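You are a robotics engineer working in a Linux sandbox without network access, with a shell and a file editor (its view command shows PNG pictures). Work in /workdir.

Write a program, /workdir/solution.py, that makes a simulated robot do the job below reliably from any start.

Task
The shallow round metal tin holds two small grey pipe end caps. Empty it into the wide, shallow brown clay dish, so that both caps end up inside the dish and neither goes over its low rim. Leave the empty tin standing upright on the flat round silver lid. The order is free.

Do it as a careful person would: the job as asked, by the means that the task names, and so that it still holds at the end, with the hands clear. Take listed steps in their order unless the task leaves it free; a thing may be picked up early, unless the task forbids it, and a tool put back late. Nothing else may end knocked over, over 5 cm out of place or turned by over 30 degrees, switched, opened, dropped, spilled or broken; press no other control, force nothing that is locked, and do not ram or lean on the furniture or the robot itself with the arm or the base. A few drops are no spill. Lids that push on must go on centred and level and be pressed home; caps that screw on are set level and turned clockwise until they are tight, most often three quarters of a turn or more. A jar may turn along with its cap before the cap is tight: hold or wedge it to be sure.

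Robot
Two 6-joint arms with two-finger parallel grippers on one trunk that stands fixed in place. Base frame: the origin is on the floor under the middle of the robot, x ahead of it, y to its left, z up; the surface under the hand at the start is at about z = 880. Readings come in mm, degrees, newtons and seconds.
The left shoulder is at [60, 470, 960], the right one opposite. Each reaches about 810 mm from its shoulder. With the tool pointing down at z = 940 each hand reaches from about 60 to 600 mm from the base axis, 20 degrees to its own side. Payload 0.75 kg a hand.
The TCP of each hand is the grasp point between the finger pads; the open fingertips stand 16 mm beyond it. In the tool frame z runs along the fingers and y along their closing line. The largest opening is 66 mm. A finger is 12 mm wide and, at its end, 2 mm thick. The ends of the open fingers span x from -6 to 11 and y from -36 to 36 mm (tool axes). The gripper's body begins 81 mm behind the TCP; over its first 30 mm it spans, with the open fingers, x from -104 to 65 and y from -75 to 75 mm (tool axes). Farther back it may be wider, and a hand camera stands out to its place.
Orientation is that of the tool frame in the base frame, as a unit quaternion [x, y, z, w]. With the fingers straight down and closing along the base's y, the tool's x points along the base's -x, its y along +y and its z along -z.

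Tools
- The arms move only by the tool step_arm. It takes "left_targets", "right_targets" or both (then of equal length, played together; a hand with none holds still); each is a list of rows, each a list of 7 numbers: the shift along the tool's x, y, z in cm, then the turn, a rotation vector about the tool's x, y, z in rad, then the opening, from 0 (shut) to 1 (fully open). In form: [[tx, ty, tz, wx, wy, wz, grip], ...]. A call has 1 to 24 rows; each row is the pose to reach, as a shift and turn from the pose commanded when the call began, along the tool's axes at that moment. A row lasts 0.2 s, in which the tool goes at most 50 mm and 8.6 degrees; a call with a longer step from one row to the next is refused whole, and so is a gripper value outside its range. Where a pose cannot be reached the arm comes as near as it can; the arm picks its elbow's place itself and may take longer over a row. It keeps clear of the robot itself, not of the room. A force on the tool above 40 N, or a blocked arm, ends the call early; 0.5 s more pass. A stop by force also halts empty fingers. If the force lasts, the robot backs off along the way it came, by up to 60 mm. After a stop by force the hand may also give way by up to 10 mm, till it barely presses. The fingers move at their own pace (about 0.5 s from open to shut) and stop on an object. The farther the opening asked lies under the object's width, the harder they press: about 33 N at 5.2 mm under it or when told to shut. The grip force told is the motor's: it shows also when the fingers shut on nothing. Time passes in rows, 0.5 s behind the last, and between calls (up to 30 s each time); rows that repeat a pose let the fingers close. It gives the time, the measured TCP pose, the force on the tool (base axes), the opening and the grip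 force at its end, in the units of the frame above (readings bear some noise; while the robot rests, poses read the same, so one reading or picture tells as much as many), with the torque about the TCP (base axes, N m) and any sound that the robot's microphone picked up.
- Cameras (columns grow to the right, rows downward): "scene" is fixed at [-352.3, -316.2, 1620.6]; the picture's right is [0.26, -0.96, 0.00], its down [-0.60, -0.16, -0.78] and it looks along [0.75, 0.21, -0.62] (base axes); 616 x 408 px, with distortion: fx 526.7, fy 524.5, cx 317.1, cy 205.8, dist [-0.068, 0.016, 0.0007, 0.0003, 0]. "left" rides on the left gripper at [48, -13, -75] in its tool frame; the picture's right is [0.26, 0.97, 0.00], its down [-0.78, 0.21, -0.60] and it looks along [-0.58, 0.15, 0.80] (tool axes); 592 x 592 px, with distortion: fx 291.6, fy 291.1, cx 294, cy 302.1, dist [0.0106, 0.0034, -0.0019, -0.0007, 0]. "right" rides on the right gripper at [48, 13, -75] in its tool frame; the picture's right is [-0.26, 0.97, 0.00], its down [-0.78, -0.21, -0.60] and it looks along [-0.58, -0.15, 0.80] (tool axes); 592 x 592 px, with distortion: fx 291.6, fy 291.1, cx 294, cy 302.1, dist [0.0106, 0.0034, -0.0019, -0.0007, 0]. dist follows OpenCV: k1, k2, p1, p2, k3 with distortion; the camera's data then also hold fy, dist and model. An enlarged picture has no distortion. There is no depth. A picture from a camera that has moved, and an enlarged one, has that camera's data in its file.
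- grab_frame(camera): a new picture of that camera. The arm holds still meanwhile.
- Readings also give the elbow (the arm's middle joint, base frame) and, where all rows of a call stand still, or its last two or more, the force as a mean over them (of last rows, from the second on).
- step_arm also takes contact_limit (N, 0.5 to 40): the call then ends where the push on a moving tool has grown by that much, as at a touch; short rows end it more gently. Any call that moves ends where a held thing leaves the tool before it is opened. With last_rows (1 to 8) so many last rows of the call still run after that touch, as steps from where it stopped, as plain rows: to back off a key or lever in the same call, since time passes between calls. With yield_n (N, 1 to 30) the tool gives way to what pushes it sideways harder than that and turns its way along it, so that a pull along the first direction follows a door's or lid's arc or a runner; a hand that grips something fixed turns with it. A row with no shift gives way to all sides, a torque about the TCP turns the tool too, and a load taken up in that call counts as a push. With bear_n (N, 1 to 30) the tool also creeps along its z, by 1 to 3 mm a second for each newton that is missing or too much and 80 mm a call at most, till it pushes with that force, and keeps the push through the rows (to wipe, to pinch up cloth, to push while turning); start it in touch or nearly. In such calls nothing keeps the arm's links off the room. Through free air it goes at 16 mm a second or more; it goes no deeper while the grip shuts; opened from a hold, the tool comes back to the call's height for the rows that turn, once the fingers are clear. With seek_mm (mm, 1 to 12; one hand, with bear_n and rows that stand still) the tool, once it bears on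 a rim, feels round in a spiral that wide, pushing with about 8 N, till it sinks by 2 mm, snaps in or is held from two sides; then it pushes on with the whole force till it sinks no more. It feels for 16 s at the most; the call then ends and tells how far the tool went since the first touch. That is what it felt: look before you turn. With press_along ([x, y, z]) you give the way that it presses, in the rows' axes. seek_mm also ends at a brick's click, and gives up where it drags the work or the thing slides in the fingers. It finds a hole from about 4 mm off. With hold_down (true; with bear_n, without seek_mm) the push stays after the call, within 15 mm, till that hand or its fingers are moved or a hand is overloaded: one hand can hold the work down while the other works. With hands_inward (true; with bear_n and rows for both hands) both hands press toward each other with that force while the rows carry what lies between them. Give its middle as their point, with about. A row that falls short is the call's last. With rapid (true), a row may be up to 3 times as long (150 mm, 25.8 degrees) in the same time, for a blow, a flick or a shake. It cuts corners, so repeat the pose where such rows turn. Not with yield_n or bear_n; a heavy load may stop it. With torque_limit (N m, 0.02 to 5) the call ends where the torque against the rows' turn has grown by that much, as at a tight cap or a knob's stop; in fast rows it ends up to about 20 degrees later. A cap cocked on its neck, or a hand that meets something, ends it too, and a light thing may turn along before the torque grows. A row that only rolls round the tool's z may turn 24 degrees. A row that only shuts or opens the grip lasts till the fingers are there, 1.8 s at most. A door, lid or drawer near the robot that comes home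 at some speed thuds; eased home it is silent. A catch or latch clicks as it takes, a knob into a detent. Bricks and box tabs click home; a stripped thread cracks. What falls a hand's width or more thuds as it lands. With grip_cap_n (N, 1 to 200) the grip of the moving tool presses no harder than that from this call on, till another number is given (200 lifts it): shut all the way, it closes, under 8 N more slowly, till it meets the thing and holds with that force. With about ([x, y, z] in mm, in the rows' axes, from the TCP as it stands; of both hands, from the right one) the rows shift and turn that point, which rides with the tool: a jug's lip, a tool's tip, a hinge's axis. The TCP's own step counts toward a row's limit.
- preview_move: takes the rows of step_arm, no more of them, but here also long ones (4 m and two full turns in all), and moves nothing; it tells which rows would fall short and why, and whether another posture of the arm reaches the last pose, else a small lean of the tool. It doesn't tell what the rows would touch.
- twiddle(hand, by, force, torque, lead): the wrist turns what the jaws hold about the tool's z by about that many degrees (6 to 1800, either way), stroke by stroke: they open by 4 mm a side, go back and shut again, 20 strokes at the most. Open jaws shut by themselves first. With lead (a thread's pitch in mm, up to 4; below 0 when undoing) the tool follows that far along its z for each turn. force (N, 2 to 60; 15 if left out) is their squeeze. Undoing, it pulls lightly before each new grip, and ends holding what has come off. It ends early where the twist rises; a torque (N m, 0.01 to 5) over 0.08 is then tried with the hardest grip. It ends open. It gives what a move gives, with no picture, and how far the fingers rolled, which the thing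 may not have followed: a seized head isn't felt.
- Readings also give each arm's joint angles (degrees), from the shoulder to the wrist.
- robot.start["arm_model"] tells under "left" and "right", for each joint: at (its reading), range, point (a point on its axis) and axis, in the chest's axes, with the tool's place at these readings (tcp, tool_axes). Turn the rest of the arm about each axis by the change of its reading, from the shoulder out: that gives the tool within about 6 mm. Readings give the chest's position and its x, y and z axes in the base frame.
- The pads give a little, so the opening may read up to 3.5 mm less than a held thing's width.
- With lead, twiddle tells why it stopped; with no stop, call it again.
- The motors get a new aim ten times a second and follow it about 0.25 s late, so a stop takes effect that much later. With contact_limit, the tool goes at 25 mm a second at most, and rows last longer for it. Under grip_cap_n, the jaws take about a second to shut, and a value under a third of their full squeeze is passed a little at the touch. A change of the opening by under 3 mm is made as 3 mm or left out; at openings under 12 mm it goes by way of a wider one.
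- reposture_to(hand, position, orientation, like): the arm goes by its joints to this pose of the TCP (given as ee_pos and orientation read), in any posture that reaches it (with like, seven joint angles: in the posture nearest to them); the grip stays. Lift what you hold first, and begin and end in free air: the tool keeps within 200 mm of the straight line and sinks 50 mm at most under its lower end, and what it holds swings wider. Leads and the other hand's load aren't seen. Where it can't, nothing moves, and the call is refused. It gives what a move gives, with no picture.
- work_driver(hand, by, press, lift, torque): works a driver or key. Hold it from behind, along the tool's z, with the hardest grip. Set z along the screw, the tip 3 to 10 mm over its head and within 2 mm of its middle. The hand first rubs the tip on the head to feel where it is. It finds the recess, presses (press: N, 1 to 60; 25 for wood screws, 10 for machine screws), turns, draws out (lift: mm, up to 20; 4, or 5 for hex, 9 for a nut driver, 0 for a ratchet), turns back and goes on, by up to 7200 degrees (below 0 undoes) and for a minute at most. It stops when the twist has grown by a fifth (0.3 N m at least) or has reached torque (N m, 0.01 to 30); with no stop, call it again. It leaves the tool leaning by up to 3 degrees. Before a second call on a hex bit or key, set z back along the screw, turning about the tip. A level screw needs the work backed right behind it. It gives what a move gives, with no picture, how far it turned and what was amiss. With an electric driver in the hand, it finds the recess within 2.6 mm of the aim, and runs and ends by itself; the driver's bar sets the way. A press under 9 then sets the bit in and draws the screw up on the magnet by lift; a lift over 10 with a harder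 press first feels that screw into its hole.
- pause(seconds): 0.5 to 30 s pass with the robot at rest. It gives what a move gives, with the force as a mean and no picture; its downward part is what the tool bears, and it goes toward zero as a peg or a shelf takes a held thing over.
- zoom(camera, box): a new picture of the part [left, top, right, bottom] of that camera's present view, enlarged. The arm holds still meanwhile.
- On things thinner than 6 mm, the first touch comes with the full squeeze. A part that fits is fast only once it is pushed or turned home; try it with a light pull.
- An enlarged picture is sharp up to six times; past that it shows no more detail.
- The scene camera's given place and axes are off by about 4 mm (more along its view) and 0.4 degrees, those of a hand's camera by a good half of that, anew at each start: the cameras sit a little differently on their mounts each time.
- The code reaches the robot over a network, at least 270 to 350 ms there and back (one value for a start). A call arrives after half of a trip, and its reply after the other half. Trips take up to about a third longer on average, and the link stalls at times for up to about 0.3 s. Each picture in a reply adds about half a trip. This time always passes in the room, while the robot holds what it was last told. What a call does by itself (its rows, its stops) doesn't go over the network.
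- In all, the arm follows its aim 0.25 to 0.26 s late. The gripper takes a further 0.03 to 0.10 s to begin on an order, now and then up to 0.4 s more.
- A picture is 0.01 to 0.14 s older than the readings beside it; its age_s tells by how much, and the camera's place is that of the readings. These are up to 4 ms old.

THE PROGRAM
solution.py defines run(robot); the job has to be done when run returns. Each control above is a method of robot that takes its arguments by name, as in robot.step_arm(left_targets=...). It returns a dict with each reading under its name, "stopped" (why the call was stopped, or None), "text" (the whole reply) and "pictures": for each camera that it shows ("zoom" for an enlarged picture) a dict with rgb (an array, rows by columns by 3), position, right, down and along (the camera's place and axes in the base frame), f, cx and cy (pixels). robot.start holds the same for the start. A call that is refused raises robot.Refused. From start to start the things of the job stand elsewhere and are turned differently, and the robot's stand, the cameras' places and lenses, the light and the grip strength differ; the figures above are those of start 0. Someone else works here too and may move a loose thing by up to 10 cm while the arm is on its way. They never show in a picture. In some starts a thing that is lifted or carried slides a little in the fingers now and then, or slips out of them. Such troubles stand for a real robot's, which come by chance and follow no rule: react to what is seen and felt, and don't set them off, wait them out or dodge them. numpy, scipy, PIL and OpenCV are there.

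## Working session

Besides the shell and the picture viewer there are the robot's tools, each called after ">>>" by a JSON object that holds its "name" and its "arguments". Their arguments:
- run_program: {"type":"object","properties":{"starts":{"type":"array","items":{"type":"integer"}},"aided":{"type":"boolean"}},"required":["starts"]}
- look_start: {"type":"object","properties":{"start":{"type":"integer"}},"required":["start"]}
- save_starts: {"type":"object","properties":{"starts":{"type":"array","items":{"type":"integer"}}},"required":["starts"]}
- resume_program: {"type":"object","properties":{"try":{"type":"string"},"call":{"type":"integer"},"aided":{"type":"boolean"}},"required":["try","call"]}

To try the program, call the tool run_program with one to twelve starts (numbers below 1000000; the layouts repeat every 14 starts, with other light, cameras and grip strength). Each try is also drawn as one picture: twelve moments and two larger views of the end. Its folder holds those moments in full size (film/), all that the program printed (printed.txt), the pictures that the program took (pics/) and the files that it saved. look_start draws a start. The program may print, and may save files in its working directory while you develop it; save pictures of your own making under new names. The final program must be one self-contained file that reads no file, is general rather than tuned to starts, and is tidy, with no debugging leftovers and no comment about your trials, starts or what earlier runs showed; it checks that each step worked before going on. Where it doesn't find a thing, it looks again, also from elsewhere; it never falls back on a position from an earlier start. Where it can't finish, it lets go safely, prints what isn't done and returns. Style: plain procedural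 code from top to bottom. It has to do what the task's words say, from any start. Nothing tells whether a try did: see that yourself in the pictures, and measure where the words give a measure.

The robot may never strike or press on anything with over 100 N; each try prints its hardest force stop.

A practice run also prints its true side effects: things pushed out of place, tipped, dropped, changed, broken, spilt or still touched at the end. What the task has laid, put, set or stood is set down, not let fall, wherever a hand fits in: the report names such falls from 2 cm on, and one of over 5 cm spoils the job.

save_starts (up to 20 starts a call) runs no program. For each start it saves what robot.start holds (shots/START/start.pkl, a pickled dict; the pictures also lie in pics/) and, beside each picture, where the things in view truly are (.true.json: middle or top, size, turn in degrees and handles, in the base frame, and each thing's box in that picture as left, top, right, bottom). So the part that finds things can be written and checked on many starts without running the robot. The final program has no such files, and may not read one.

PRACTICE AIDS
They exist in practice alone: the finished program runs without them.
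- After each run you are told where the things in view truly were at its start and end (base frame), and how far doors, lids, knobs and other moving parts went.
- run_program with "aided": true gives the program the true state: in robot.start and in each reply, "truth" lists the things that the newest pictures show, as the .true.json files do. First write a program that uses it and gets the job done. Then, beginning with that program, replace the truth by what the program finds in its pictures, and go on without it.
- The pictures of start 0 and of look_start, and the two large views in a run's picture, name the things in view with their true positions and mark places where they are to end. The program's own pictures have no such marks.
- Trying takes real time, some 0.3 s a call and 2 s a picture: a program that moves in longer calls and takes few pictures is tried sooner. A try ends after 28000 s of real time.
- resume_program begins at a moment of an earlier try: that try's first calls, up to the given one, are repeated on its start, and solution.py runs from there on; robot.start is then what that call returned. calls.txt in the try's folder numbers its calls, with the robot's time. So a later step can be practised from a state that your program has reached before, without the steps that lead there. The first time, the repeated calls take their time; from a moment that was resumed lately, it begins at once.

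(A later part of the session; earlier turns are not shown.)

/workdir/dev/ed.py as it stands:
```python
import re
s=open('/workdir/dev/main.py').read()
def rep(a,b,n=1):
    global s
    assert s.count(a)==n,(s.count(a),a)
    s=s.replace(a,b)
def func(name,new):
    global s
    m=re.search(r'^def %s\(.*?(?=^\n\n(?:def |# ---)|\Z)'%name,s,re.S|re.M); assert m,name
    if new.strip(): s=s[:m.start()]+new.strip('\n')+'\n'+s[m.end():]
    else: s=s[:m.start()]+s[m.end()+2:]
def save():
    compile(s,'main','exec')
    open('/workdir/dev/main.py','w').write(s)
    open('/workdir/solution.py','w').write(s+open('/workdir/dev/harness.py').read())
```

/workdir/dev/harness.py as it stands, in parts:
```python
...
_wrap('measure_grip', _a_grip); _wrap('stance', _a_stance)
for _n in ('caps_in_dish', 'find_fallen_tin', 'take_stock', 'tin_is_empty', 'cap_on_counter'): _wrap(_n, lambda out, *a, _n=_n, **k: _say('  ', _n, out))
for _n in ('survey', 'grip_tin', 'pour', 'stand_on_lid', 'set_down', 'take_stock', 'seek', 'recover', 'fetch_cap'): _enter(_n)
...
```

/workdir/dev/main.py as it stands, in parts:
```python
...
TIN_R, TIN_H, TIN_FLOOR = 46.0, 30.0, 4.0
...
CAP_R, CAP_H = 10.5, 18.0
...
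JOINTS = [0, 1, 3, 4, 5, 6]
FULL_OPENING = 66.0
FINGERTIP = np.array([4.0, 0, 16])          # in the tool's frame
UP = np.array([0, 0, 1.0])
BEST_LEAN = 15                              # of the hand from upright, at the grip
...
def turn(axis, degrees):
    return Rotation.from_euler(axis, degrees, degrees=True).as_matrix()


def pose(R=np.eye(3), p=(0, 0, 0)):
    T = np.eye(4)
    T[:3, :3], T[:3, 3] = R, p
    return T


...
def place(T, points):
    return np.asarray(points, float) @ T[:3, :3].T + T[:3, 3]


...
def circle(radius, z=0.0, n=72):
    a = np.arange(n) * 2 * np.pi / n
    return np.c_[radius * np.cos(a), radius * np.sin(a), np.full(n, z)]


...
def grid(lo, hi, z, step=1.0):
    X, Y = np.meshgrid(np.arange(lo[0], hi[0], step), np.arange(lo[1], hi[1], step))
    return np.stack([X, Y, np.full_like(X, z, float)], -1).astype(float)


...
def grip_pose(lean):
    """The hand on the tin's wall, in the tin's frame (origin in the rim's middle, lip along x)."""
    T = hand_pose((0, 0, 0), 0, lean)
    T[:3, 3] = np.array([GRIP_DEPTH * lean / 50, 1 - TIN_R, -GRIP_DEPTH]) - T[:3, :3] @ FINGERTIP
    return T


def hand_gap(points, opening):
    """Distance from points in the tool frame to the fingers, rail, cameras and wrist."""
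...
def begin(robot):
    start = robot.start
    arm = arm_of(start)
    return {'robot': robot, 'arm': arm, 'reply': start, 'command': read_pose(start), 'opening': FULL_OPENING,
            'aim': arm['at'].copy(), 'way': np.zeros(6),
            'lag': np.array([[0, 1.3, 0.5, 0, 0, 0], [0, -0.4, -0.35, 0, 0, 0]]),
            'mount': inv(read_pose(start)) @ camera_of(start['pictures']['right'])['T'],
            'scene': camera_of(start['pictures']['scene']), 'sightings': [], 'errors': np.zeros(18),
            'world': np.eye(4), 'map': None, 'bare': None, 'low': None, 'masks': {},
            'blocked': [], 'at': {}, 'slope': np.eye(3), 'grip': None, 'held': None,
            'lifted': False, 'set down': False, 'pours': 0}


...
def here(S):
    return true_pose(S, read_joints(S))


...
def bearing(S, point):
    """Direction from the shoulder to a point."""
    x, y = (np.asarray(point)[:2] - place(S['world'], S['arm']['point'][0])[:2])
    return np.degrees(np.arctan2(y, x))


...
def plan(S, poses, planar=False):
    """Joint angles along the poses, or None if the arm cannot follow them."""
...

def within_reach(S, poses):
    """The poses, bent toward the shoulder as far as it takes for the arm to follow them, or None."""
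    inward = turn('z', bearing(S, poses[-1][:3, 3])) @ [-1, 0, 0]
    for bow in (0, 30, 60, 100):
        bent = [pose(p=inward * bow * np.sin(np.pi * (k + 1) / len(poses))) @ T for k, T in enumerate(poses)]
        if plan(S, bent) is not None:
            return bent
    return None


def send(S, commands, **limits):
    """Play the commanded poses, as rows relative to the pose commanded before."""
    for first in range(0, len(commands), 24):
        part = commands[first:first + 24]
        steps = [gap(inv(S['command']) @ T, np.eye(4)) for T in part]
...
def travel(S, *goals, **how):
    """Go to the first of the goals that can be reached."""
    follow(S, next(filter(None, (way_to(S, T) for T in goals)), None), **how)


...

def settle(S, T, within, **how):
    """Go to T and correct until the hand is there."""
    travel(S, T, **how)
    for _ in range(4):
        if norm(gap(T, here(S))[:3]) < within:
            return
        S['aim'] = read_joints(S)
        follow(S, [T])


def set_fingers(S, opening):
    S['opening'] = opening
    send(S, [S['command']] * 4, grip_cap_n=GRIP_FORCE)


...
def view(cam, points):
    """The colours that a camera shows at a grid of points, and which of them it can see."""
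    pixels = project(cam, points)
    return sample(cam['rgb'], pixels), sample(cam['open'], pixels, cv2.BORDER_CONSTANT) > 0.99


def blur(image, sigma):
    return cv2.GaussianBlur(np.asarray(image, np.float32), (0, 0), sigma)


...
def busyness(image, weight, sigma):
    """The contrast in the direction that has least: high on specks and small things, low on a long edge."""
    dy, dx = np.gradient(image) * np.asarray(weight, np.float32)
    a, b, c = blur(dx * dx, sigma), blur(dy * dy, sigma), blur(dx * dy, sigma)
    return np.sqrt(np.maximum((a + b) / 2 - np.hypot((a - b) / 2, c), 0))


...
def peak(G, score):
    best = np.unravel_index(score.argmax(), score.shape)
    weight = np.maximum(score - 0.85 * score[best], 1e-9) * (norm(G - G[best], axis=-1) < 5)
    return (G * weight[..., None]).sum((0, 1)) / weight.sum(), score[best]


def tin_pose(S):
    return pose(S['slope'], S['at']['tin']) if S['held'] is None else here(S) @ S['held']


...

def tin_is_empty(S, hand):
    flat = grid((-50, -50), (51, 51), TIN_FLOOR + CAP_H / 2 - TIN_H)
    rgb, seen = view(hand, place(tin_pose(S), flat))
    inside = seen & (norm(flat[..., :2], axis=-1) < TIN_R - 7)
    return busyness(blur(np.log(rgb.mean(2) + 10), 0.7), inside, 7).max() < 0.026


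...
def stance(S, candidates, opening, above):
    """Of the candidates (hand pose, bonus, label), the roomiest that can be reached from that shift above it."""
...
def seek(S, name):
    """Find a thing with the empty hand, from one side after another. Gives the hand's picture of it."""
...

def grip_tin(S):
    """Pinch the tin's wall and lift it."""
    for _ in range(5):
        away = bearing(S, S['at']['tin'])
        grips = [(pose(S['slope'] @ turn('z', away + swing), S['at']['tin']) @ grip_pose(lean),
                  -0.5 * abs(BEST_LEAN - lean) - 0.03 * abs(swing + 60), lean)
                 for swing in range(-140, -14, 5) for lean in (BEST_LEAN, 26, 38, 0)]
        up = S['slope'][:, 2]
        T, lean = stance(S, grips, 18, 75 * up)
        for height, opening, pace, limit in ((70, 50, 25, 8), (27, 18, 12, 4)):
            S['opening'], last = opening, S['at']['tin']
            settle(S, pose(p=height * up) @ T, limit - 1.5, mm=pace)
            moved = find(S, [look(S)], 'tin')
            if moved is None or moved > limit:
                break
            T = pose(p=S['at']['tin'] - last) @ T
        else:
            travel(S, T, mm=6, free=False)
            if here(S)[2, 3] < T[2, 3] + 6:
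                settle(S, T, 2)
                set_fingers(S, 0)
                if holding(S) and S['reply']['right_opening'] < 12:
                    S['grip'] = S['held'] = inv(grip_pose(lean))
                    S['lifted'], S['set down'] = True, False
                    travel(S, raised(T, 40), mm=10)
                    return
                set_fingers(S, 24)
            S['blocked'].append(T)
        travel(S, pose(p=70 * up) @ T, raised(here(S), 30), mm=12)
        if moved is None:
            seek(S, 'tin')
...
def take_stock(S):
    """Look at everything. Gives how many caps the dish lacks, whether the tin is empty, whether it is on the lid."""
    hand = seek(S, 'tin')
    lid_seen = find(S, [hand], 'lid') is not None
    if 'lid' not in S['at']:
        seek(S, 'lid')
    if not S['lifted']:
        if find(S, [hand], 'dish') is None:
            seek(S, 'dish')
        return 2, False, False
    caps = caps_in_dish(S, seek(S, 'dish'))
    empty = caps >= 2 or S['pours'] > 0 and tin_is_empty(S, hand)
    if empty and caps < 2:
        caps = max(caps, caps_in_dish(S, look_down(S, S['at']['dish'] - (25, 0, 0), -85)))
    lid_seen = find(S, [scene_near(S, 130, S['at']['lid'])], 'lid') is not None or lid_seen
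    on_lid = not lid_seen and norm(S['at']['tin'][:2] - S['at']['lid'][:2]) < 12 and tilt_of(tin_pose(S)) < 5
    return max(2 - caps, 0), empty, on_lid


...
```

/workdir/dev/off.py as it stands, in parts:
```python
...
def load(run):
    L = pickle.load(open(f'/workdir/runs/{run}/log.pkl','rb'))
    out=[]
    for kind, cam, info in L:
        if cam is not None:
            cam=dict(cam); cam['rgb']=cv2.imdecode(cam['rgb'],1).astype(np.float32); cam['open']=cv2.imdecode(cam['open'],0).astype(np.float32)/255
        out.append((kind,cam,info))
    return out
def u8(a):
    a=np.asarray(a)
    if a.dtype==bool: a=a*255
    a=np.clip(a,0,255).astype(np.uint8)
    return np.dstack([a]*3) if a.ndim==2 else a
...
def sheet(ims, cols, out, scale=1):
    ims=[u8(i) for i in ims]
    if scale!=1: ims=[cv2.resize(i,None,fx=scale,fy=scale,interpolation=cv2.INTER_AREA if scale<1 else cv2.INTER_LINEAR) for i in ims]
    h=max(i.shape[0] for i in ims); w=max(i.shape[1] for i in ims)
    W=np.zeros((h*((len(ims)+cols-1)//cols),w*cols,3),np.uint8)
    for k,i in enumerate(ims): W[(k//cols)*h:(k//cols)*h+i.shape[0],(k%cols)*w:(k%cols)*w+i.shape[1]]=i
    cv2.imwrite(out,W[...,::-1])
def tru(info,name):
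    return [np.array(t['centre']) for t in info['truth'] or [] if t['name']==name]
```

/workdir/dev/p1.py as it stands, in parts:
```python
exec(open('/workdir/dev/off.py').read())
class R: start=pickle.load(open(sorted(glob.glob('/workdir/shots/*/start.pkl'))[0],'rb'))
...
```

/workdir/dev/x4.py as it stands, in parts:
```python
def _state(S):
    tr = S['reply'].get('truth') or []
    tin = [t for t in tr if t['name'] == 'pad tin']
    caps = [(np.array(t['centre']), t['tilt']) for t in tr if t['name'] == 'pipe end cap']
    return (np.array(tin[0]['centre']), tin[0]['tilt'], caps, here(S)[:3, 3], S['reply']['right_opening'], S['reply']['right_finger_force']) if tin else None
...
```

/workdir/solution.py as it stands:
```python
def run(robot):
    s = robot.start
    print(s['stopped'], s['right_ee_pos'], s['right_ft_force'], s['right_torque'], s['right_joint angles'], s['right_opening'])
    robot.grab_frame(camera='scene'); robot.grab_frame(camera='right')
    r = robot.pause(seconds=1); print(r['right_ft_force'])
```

View /tmp/v.png

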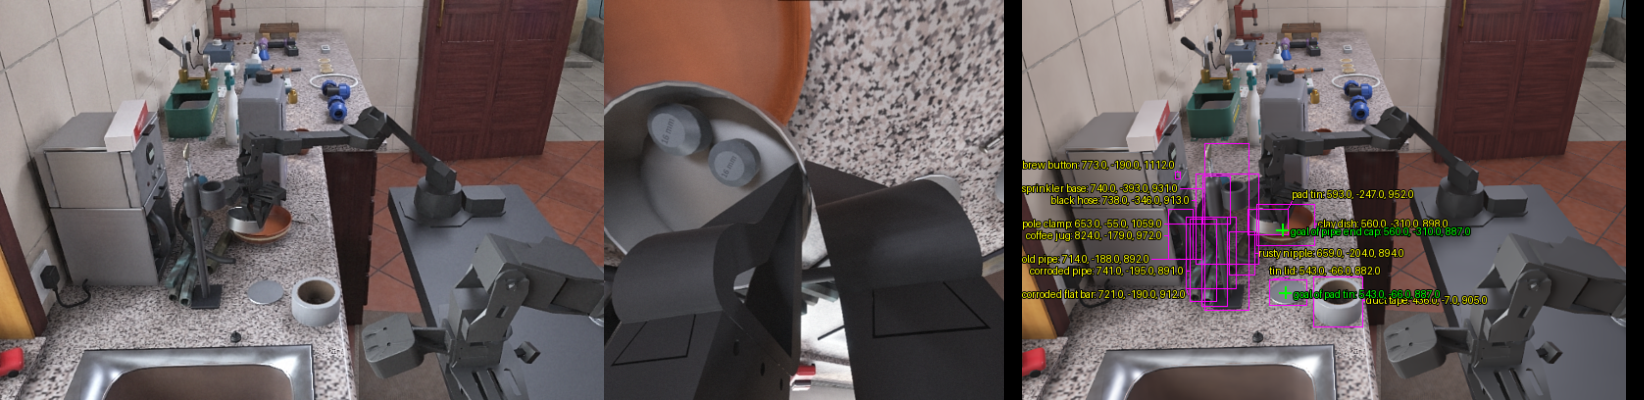

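```bash
cd /workdir && cat > /tmp/e.py <<'EOF'
exec(open('/workdir/dev/ed.py').read())
func('within_reach', '''
def within_reach(S, poses):
    """The poses, bent toward the shoulder so that the arm need not stretch on the way, or None if out of reach."""
    inward = turn('z', bearing(S, poses[-1][:3, 3])) @ [-1, 0, 0]
    elbow, best = 0, None
    for bow in (0, 30, 60, 100):
        bent = [pose(p=inward * bow * np.sin(np.pi * (k + 1) / len(poses))) @ T for k, T in enumerate(poses)]
        path = plan(S, bent)
        if path is not None and path[:, 2].min() > elbow + 2:
            elbow, best = path[:, 2].min(), bent
            if elbow > min(EASY_ELBOW, path[0, 2], path[-1, 2]) - 2:
                break
    return best
''')
rep("FULL_OPENING = 66.0\n", "EASY_ELBOW = 47                             # on a straighter arm, friction reads as a large force\nFULL_OPENING = 66.0\n")
save()
EOF
python3 /tmp/e.py
cat > dev/k1.py <<'EOF'
exec(open('/workdir/dev/off.py').read())
runs=sorted(os.path.basename(os.path.dirname(f)) for f in glob.glob('/workdir/runs/0[23][0-9]_start*/log.pkl') if int(f.split('/')[3][:3])>=28)
runs+=sorted(os.path.basename(os.path.dirname(f)) for f in glob.glob('/workdir/runs/013_start*/log.pkl'))
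data=[]; seen_=set()
for run in runs:
    L=load(run)
    try: g=next(i for i,l in enumerate(L) if l[0]=='look' and l[2]['held'] is not None)
    except StopIteration: continue
    if run[-2:] in seen_: continue
    seen_.add(run[-2:])
    looks=[i for i in range(g) if L[i][0]=='look']
    tin=L[g][2]['at']['tin']; info=L[looks[-3]][2]
    caps=np.array(tru(info,'pipe end cap'))-tru(info,'pad tin')[0]
    data.append((run,tin,caps[:,:2],[L[i][1] for i in (looks[2],looks[-2])]))
pickle.dump([(r,t,c,[dict(x,rgb=x['rgb'].astype(np.uint8),open=x['open']>0.99) for x in cams]) for r,t,c,cams in data],open('/tmp/k.pkl','wb'))
ims=[]
for run,tin,caps,cams in data:
    flat = grid((-50, -50), (51, 51), TIN_FLOOR + CAP_H / 2 - TIN_H)
    rgb, seen = view(cams[0], flat+tin)
    inside = seen & (norm(flat[..., :2], axis=-1) < TIN_R - 7)
    b=busyness(blur(np.log(rgb.mean(2) + 10), 0.7), inside, 7)
    v=np.dstack([b/0.0003]*3)*0+u8(b/b.max()*255)
    v=np.ascontiguousarray(u8(v))
    for c in caps: cv2.circle(v,(int(c[0]+50),int(c[1]+50)),10,(255,0,0),1)
    cv2.putText(v,'%s %.3f'%(run[-2:],b.max()),(1,10),0,0.33,(255,255,0),1)
    ims+=[np.vstack([u8(rgb),v])]
sheet(ims,11,'/tmp/v.png',1.4); print(len(ims))
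EOF
python3 dev/k1.py
```

```text
23
```

View /tmp/v.png

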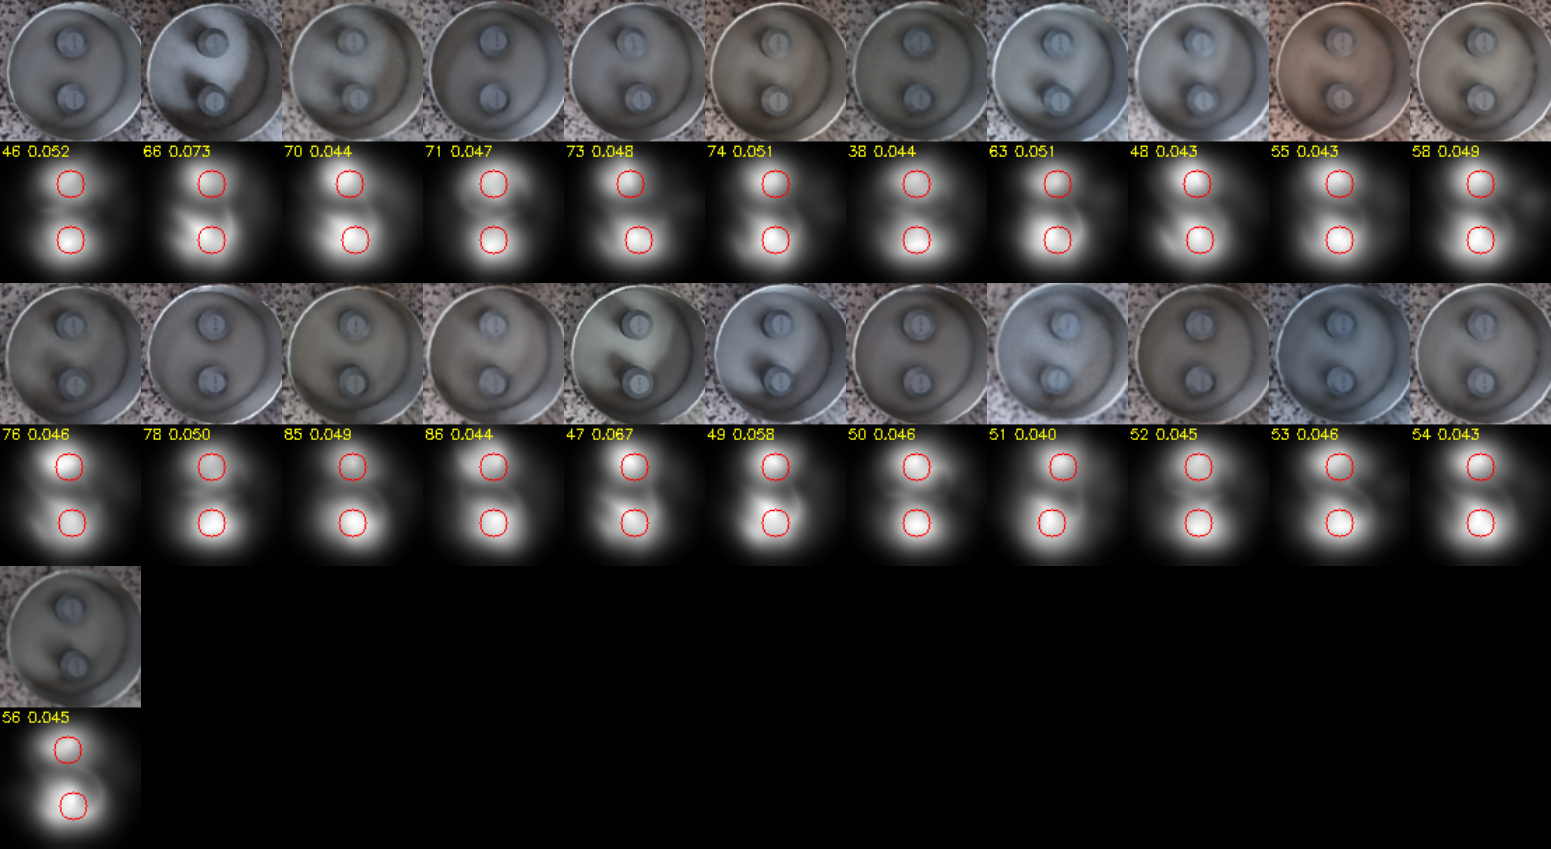

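```bash
cd /workdir && cat > /tmp/e.py <<'EOF'
exec(open('/workdir/dev/ed.py').read())
func('tin_is_empty', '''
def caps_in_tin(S, hand):
    """The tops of the caps that are seen in the tin, counted from the middle of its rim."""
    flat = grid((-50, -50), (51, 51), TIN_FLOOR + CAP_H / 2 - TIN_H)
    rgb, seen = view(hand, place(tin_pose(S), flat))
    inside = seen & (norm(flat[..., :2], axis=-1) < TIN_R - 7)
    score, tops = busyness(blur(np.log(rgb.mean(2) + 10), 0.7), inside, 7), []
    while score.max() > 0.026 and len(tops) < 2:
        middle = peak(flat, score)[0]
        score = score * (norm(flat - middle, axis=-1) > 1.7 * CAP_R)
        tops.append(S['slope'] @ (middle + CAP_H / 2 * UP))
    return np.reshape(tops, (-1, 3))
''')
rep("""    hand = seek(S, 'tin')
    lid_seen =""", """    hand = seek(S, 'tin')
    S['caps'] = caps_in_tin(S, hand)
    lid_seen =""")
rep("S['pours'] > 0 and tin_is_empty(S, hand)", "S['pours'] > 0 and len(S['caps']) == 0")
rep("""            'lifted': False, 'set down'""", """            'caps': None, 'lifted': False, 'set down'""")
rep("""def settle(S, T, within, **how):""", """def settle(S, T, within, tries=4, **how):""")
rep("""    travel(S, T, **how)
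    for _ in range(4):""", """    travel(S, T, **how)
    for _ in range(tries):""")
rep('''def grip_tin(S):
    """Pinch the tin's wall and lift it."""
    for _ in range(5):
        away = bearing(S, S['at']['tin'])
        grips = [(pose(S['slope'] @ turn('z', away + swing), S['at']['tin']) @ grip_pose(lean),
                  -0.5 * abs(BEST_LEAN - lean) - 0.03 * abs(swing + 60), lean)
                 for swing in range(-140, -14, 5) for lean in (BEST_LEAN, 26, 38, 0)]
        up = S['slope'][:, 2]
        T, lean = stance(S, grips, 18, 75 * up)
''', '''def grip_at(S, swing, lean):
    """A candidate for the grip. It is the better for keeping the inner finger away from the caps."""
    middle = S['at']['tin']
    T = pose(S['slope'] @ turn('z', bearing(S, middle) + swing), middle) @ grip_pose(lean)
    room = hand_gap(place(inv(T), middle + S['caps']), 18).min(initial=99) - CAP_R
    return T, np.interp(room, [-8, 0, 7], [-36, -16, 0]) - 0.5 * abs(BEST_LEAN - lean) - 0.03 * abs(swing + 60), lean


def grip_tin(S):
    """Pinch the tin's wall and lift it."""
    for _ in range(5):
        grips = [grip_at(S, swing, lean) for swing in range(-140, -14, 5) for lean in (BEST_LEAN, 26, 38, 0)]
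        up = S['slope'][:, 2]
        T, lean = stance(S, grips, 18, 75 * up)
''')
rep("""            if here(S)[2, 3] < T[2, 3] + 6:
                settle(S, T, 2)
                set_fingers(S, 0)
""", """            if here(S)[2, 3] < T[2, 3] + 6:
                settle(S, T, 2.5, tries=1)
            if here(S)[2, 3] < T[2, 3] + 3.5:
                set_fingers(S, 0)
""")
save()
EOF
python3 /tmp/e.py; awk 'length>120' dev/main.py; sed -i "s/'tin_is_empty', 'cap_on_counter'/'caps_in_tin'/" dev/harness.py; cat dev/main.py dev/harness.py > solution.py; grep -n "def grip_tin" -A36 dev/main.py
python3 - <<'EOF'
exec(open('/workdir/dev/off.py').read())
class R: start=pickle.load(open('/workdir/shots/0/start.pkl','rb'))
S=begin(R); errs=[]
for run,tin,caps,cams in pickle.load(open('/tmp/k.pkl','rb')):
    S['at']['tin']=tin; c=dict(cams[0],rgb=cams[0]['rgb'].astype(np.float32),open=cams[0]['open'].astype(np.float32))
    S['caps']=f=caps_in_tin(S,c); errs.append([len(f)]+[norm(f[:,:2]-k,axis=1).min() for k in caps])
    if run[-2:] in ('76','46'): print(run,[(round(bearing(S,tin)+s),round(grip_at(S,s,15)[1])) for s in range(-130,-29,10)])
errs=np.array(errs); print(errs[:,0].min(), errs[:,1:].mean(), errs[:,1:].max())
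S['caps']=np.reshape([],(-1,3)); print(grip_at(S,-60,15)[1])
EOF
```

```text
818:def grip_tin(S):
819-    """Pinch the tin's wall and lift it."""
820-    for _ in range(5):
821-        grips = [grip_at(S, swing, lean) for swing in range(-140, -14, 5) for lean in (BEST_LEAN, 26, 38, 0)]
822-        up = S['slope'][:, 2]
823-        T, lean = stance(S, grips, 18, 75 * up)
824-        for height, opening, pace, limit in ((70, 50, 25, 8), (27, 18, 12, 4)):
825-            S['opening'], last = opening, S['at']['tin']
826-            settle(S, pose(p=height * up) @ T, limit - 1.5, mm=pace)
827-            moved = find(S, [look(S)], 'tin')
828-            if moved is None or moved > limit:
829-                break
830-            T = pose(p=S['at']['tin'] - last) @ T
831-        else:
832-            travel(S, T, mm=6, free=False)
833-            if here(S)[2, 3] < T[2, 3] + 6:
834-                settle(S, T, 2.5, tries=1)
835-            if here(S)[2, 3] < T[2, 3] + 3.5:
836-                set_fingers(S, 0)
837-                if holding(S) and S['reply']['right_opening'] < 12:
838-                    S['grip'] = S['held'] = inv(grip_pose(lean))
839-                    S['lifted'], S['set down'] = True, False
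840-                    travel(S, raised(T, 40), mm=10)
841-                    return
842-                set_fingers(S, 24)
843-            S['blocked'].append(T)
844-        travel(S, pose(p=70 * up) @ T, raised(here(S), 30), mm=12)
845-        if moved is None:
846-            seek(S, 'tin')
847-    raise Setback('the tin could not be gripped')
848-
849-
850-def tin_now(S):
851-    return true_pose(S, S['aim']) @ S['held']
852-
853-
854-def carry_route(S, tin, floor=CARRY_FLOOR):
028_start46 [(-93, -2), (-83, -2), (-73, -2), (-63, -1), (-53, -3), (-43, -13), (-33, -22), (-23, -28), (-13, -32), (-3, -35), (7, -36)]
033_start76 [(-90, -2), (-80, -2), (-70, -2), (-60, -11), (-50, -18), (-40, -23), (-30, -27), (-20, -29), (-10, -30), (0, -29), (10, -24)]
2.0 4.581791141310357 8.369233439840452
0.0
```

```bash
cd /workdir && wc -l dev/main.py dev/main_032.py && diff dev/main_032.py dev/main.py
```

```text
 1045 dev/main.py
 1027 dev/main_032.py
 2072 total
21a22
> EASY_ELBOW = 47                             # on a straighter arm, friction reads as a large force
167c168
<             'lifted': False, 'set down': False, 'pours': 0}
---
>             'caps': None, 'lifted': False, 'set down': False, 'pours': 0}
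223c224
<     """The poses, bent toward the shoulder as far as it takes for the arm to follow them, or None."""
---
>     """The poses, bent toward the shoulder so that the arm need not stretch on the way, or None if out of reach."""
224a226
>     elbow, best = 0, None
227,229c229,234
<         if plan(S, bent) is not None:
<             return bent
<     return None
---
>         path = plan(S, bent)
>         if path is not None and path[:, 2].min() > elbow + 2:
>             elbow, best = path[:, 2].min(), bent
>             if elbow > min(EASY_ELBOW, path[0, 2], path[-1, 2]) - 2:
>                 break
>     return best
297c302
< def settle(S, T, within, **how):
---
> def settle(S, T, within, tries=4, **how):
300c305
<     for _ in range(4):
---
>     for _ in range(tries):
643c648,649
< def tin_is_empty(S, hand):
---
> def caps_in_tin(S, hand):
>     """The tops of the caps that are seen in the tin, counted from the middle of its rim."""
647c653,658
<     return busyness(blur(np.log(rgb.mean(2) + 10), 0.7), inside, 7).max() < 0.026
---
>     score, tops = busyness(blur(np.log(rgb.mean(2) + 10), 0.7), inside, 7), []
>     while score.max() > 0.026 and len(tops) < 2:
>         middle = peak(flat, score)[0]
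>         score = score * (norm(flat - middle, axis=-1) > 1.7 * CAP_R)
>         tops.append(S['slope'] @ (middle + CAP_H / 2 * UP))
>     return np.reshape(tops, (-1, 3))
798a810,817
> def grip_at(S, swing, lean):
>     """A candidate for the grip. It is the better for keeping the inner finger away from the caps."""
>     middle = S['at']['tin']
>     T = pose(S['slope'] @ turn('z', bearing(S, middle) + swing), middle) @ grip_pose(lean)
>     room = hand_gap(place(inv(T), middle + S['caps']), 18).min(initial=99) - CAP_R
>     return T, np.interp(room, [-8, 0, 7], [-36, -16, 0]) - 0.5 * abs(BEST_LEAN - lean) - 0.03 * abs(swing + 60), lean
> 
> 
802,805c821
<         away = bearing(S, S['at']['tin'])
<         grips = [(pose(S['slope'] @ turn('z', away + swing), S['at']['tin']) @ grip_pose(lean),
<                   -0.5 * abs(BEST_LEAN - lean) - 0.03 * abs(swing + 60), lean)
<                  for swing in range(-140, -14, 5) for lean in (BEST_LEAN, 26, 38, 0)]
---
>         grips = [grip_at(S, swing, lean) for swing in range(-140, -14, 5) for lean in (BEST_LEAN, 26, 38, 0)]
818c834,835
<                 settle(S, T, 2)
---
>                 settle(S, T, 2.5, tries=1)
>             if here(S)[2, 3] < T[2, 3] + 3.5:
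986a1004
>     S['caps'] = caps_in_tin(S, hand)
995c1013
<     empty = caps >= 2 or S['pours'] > 0 and tin_is_empty(S, hand)
---
>     empty = caps >= 2 or S['pours'] > 0 and len(S['caps']) == 0
```

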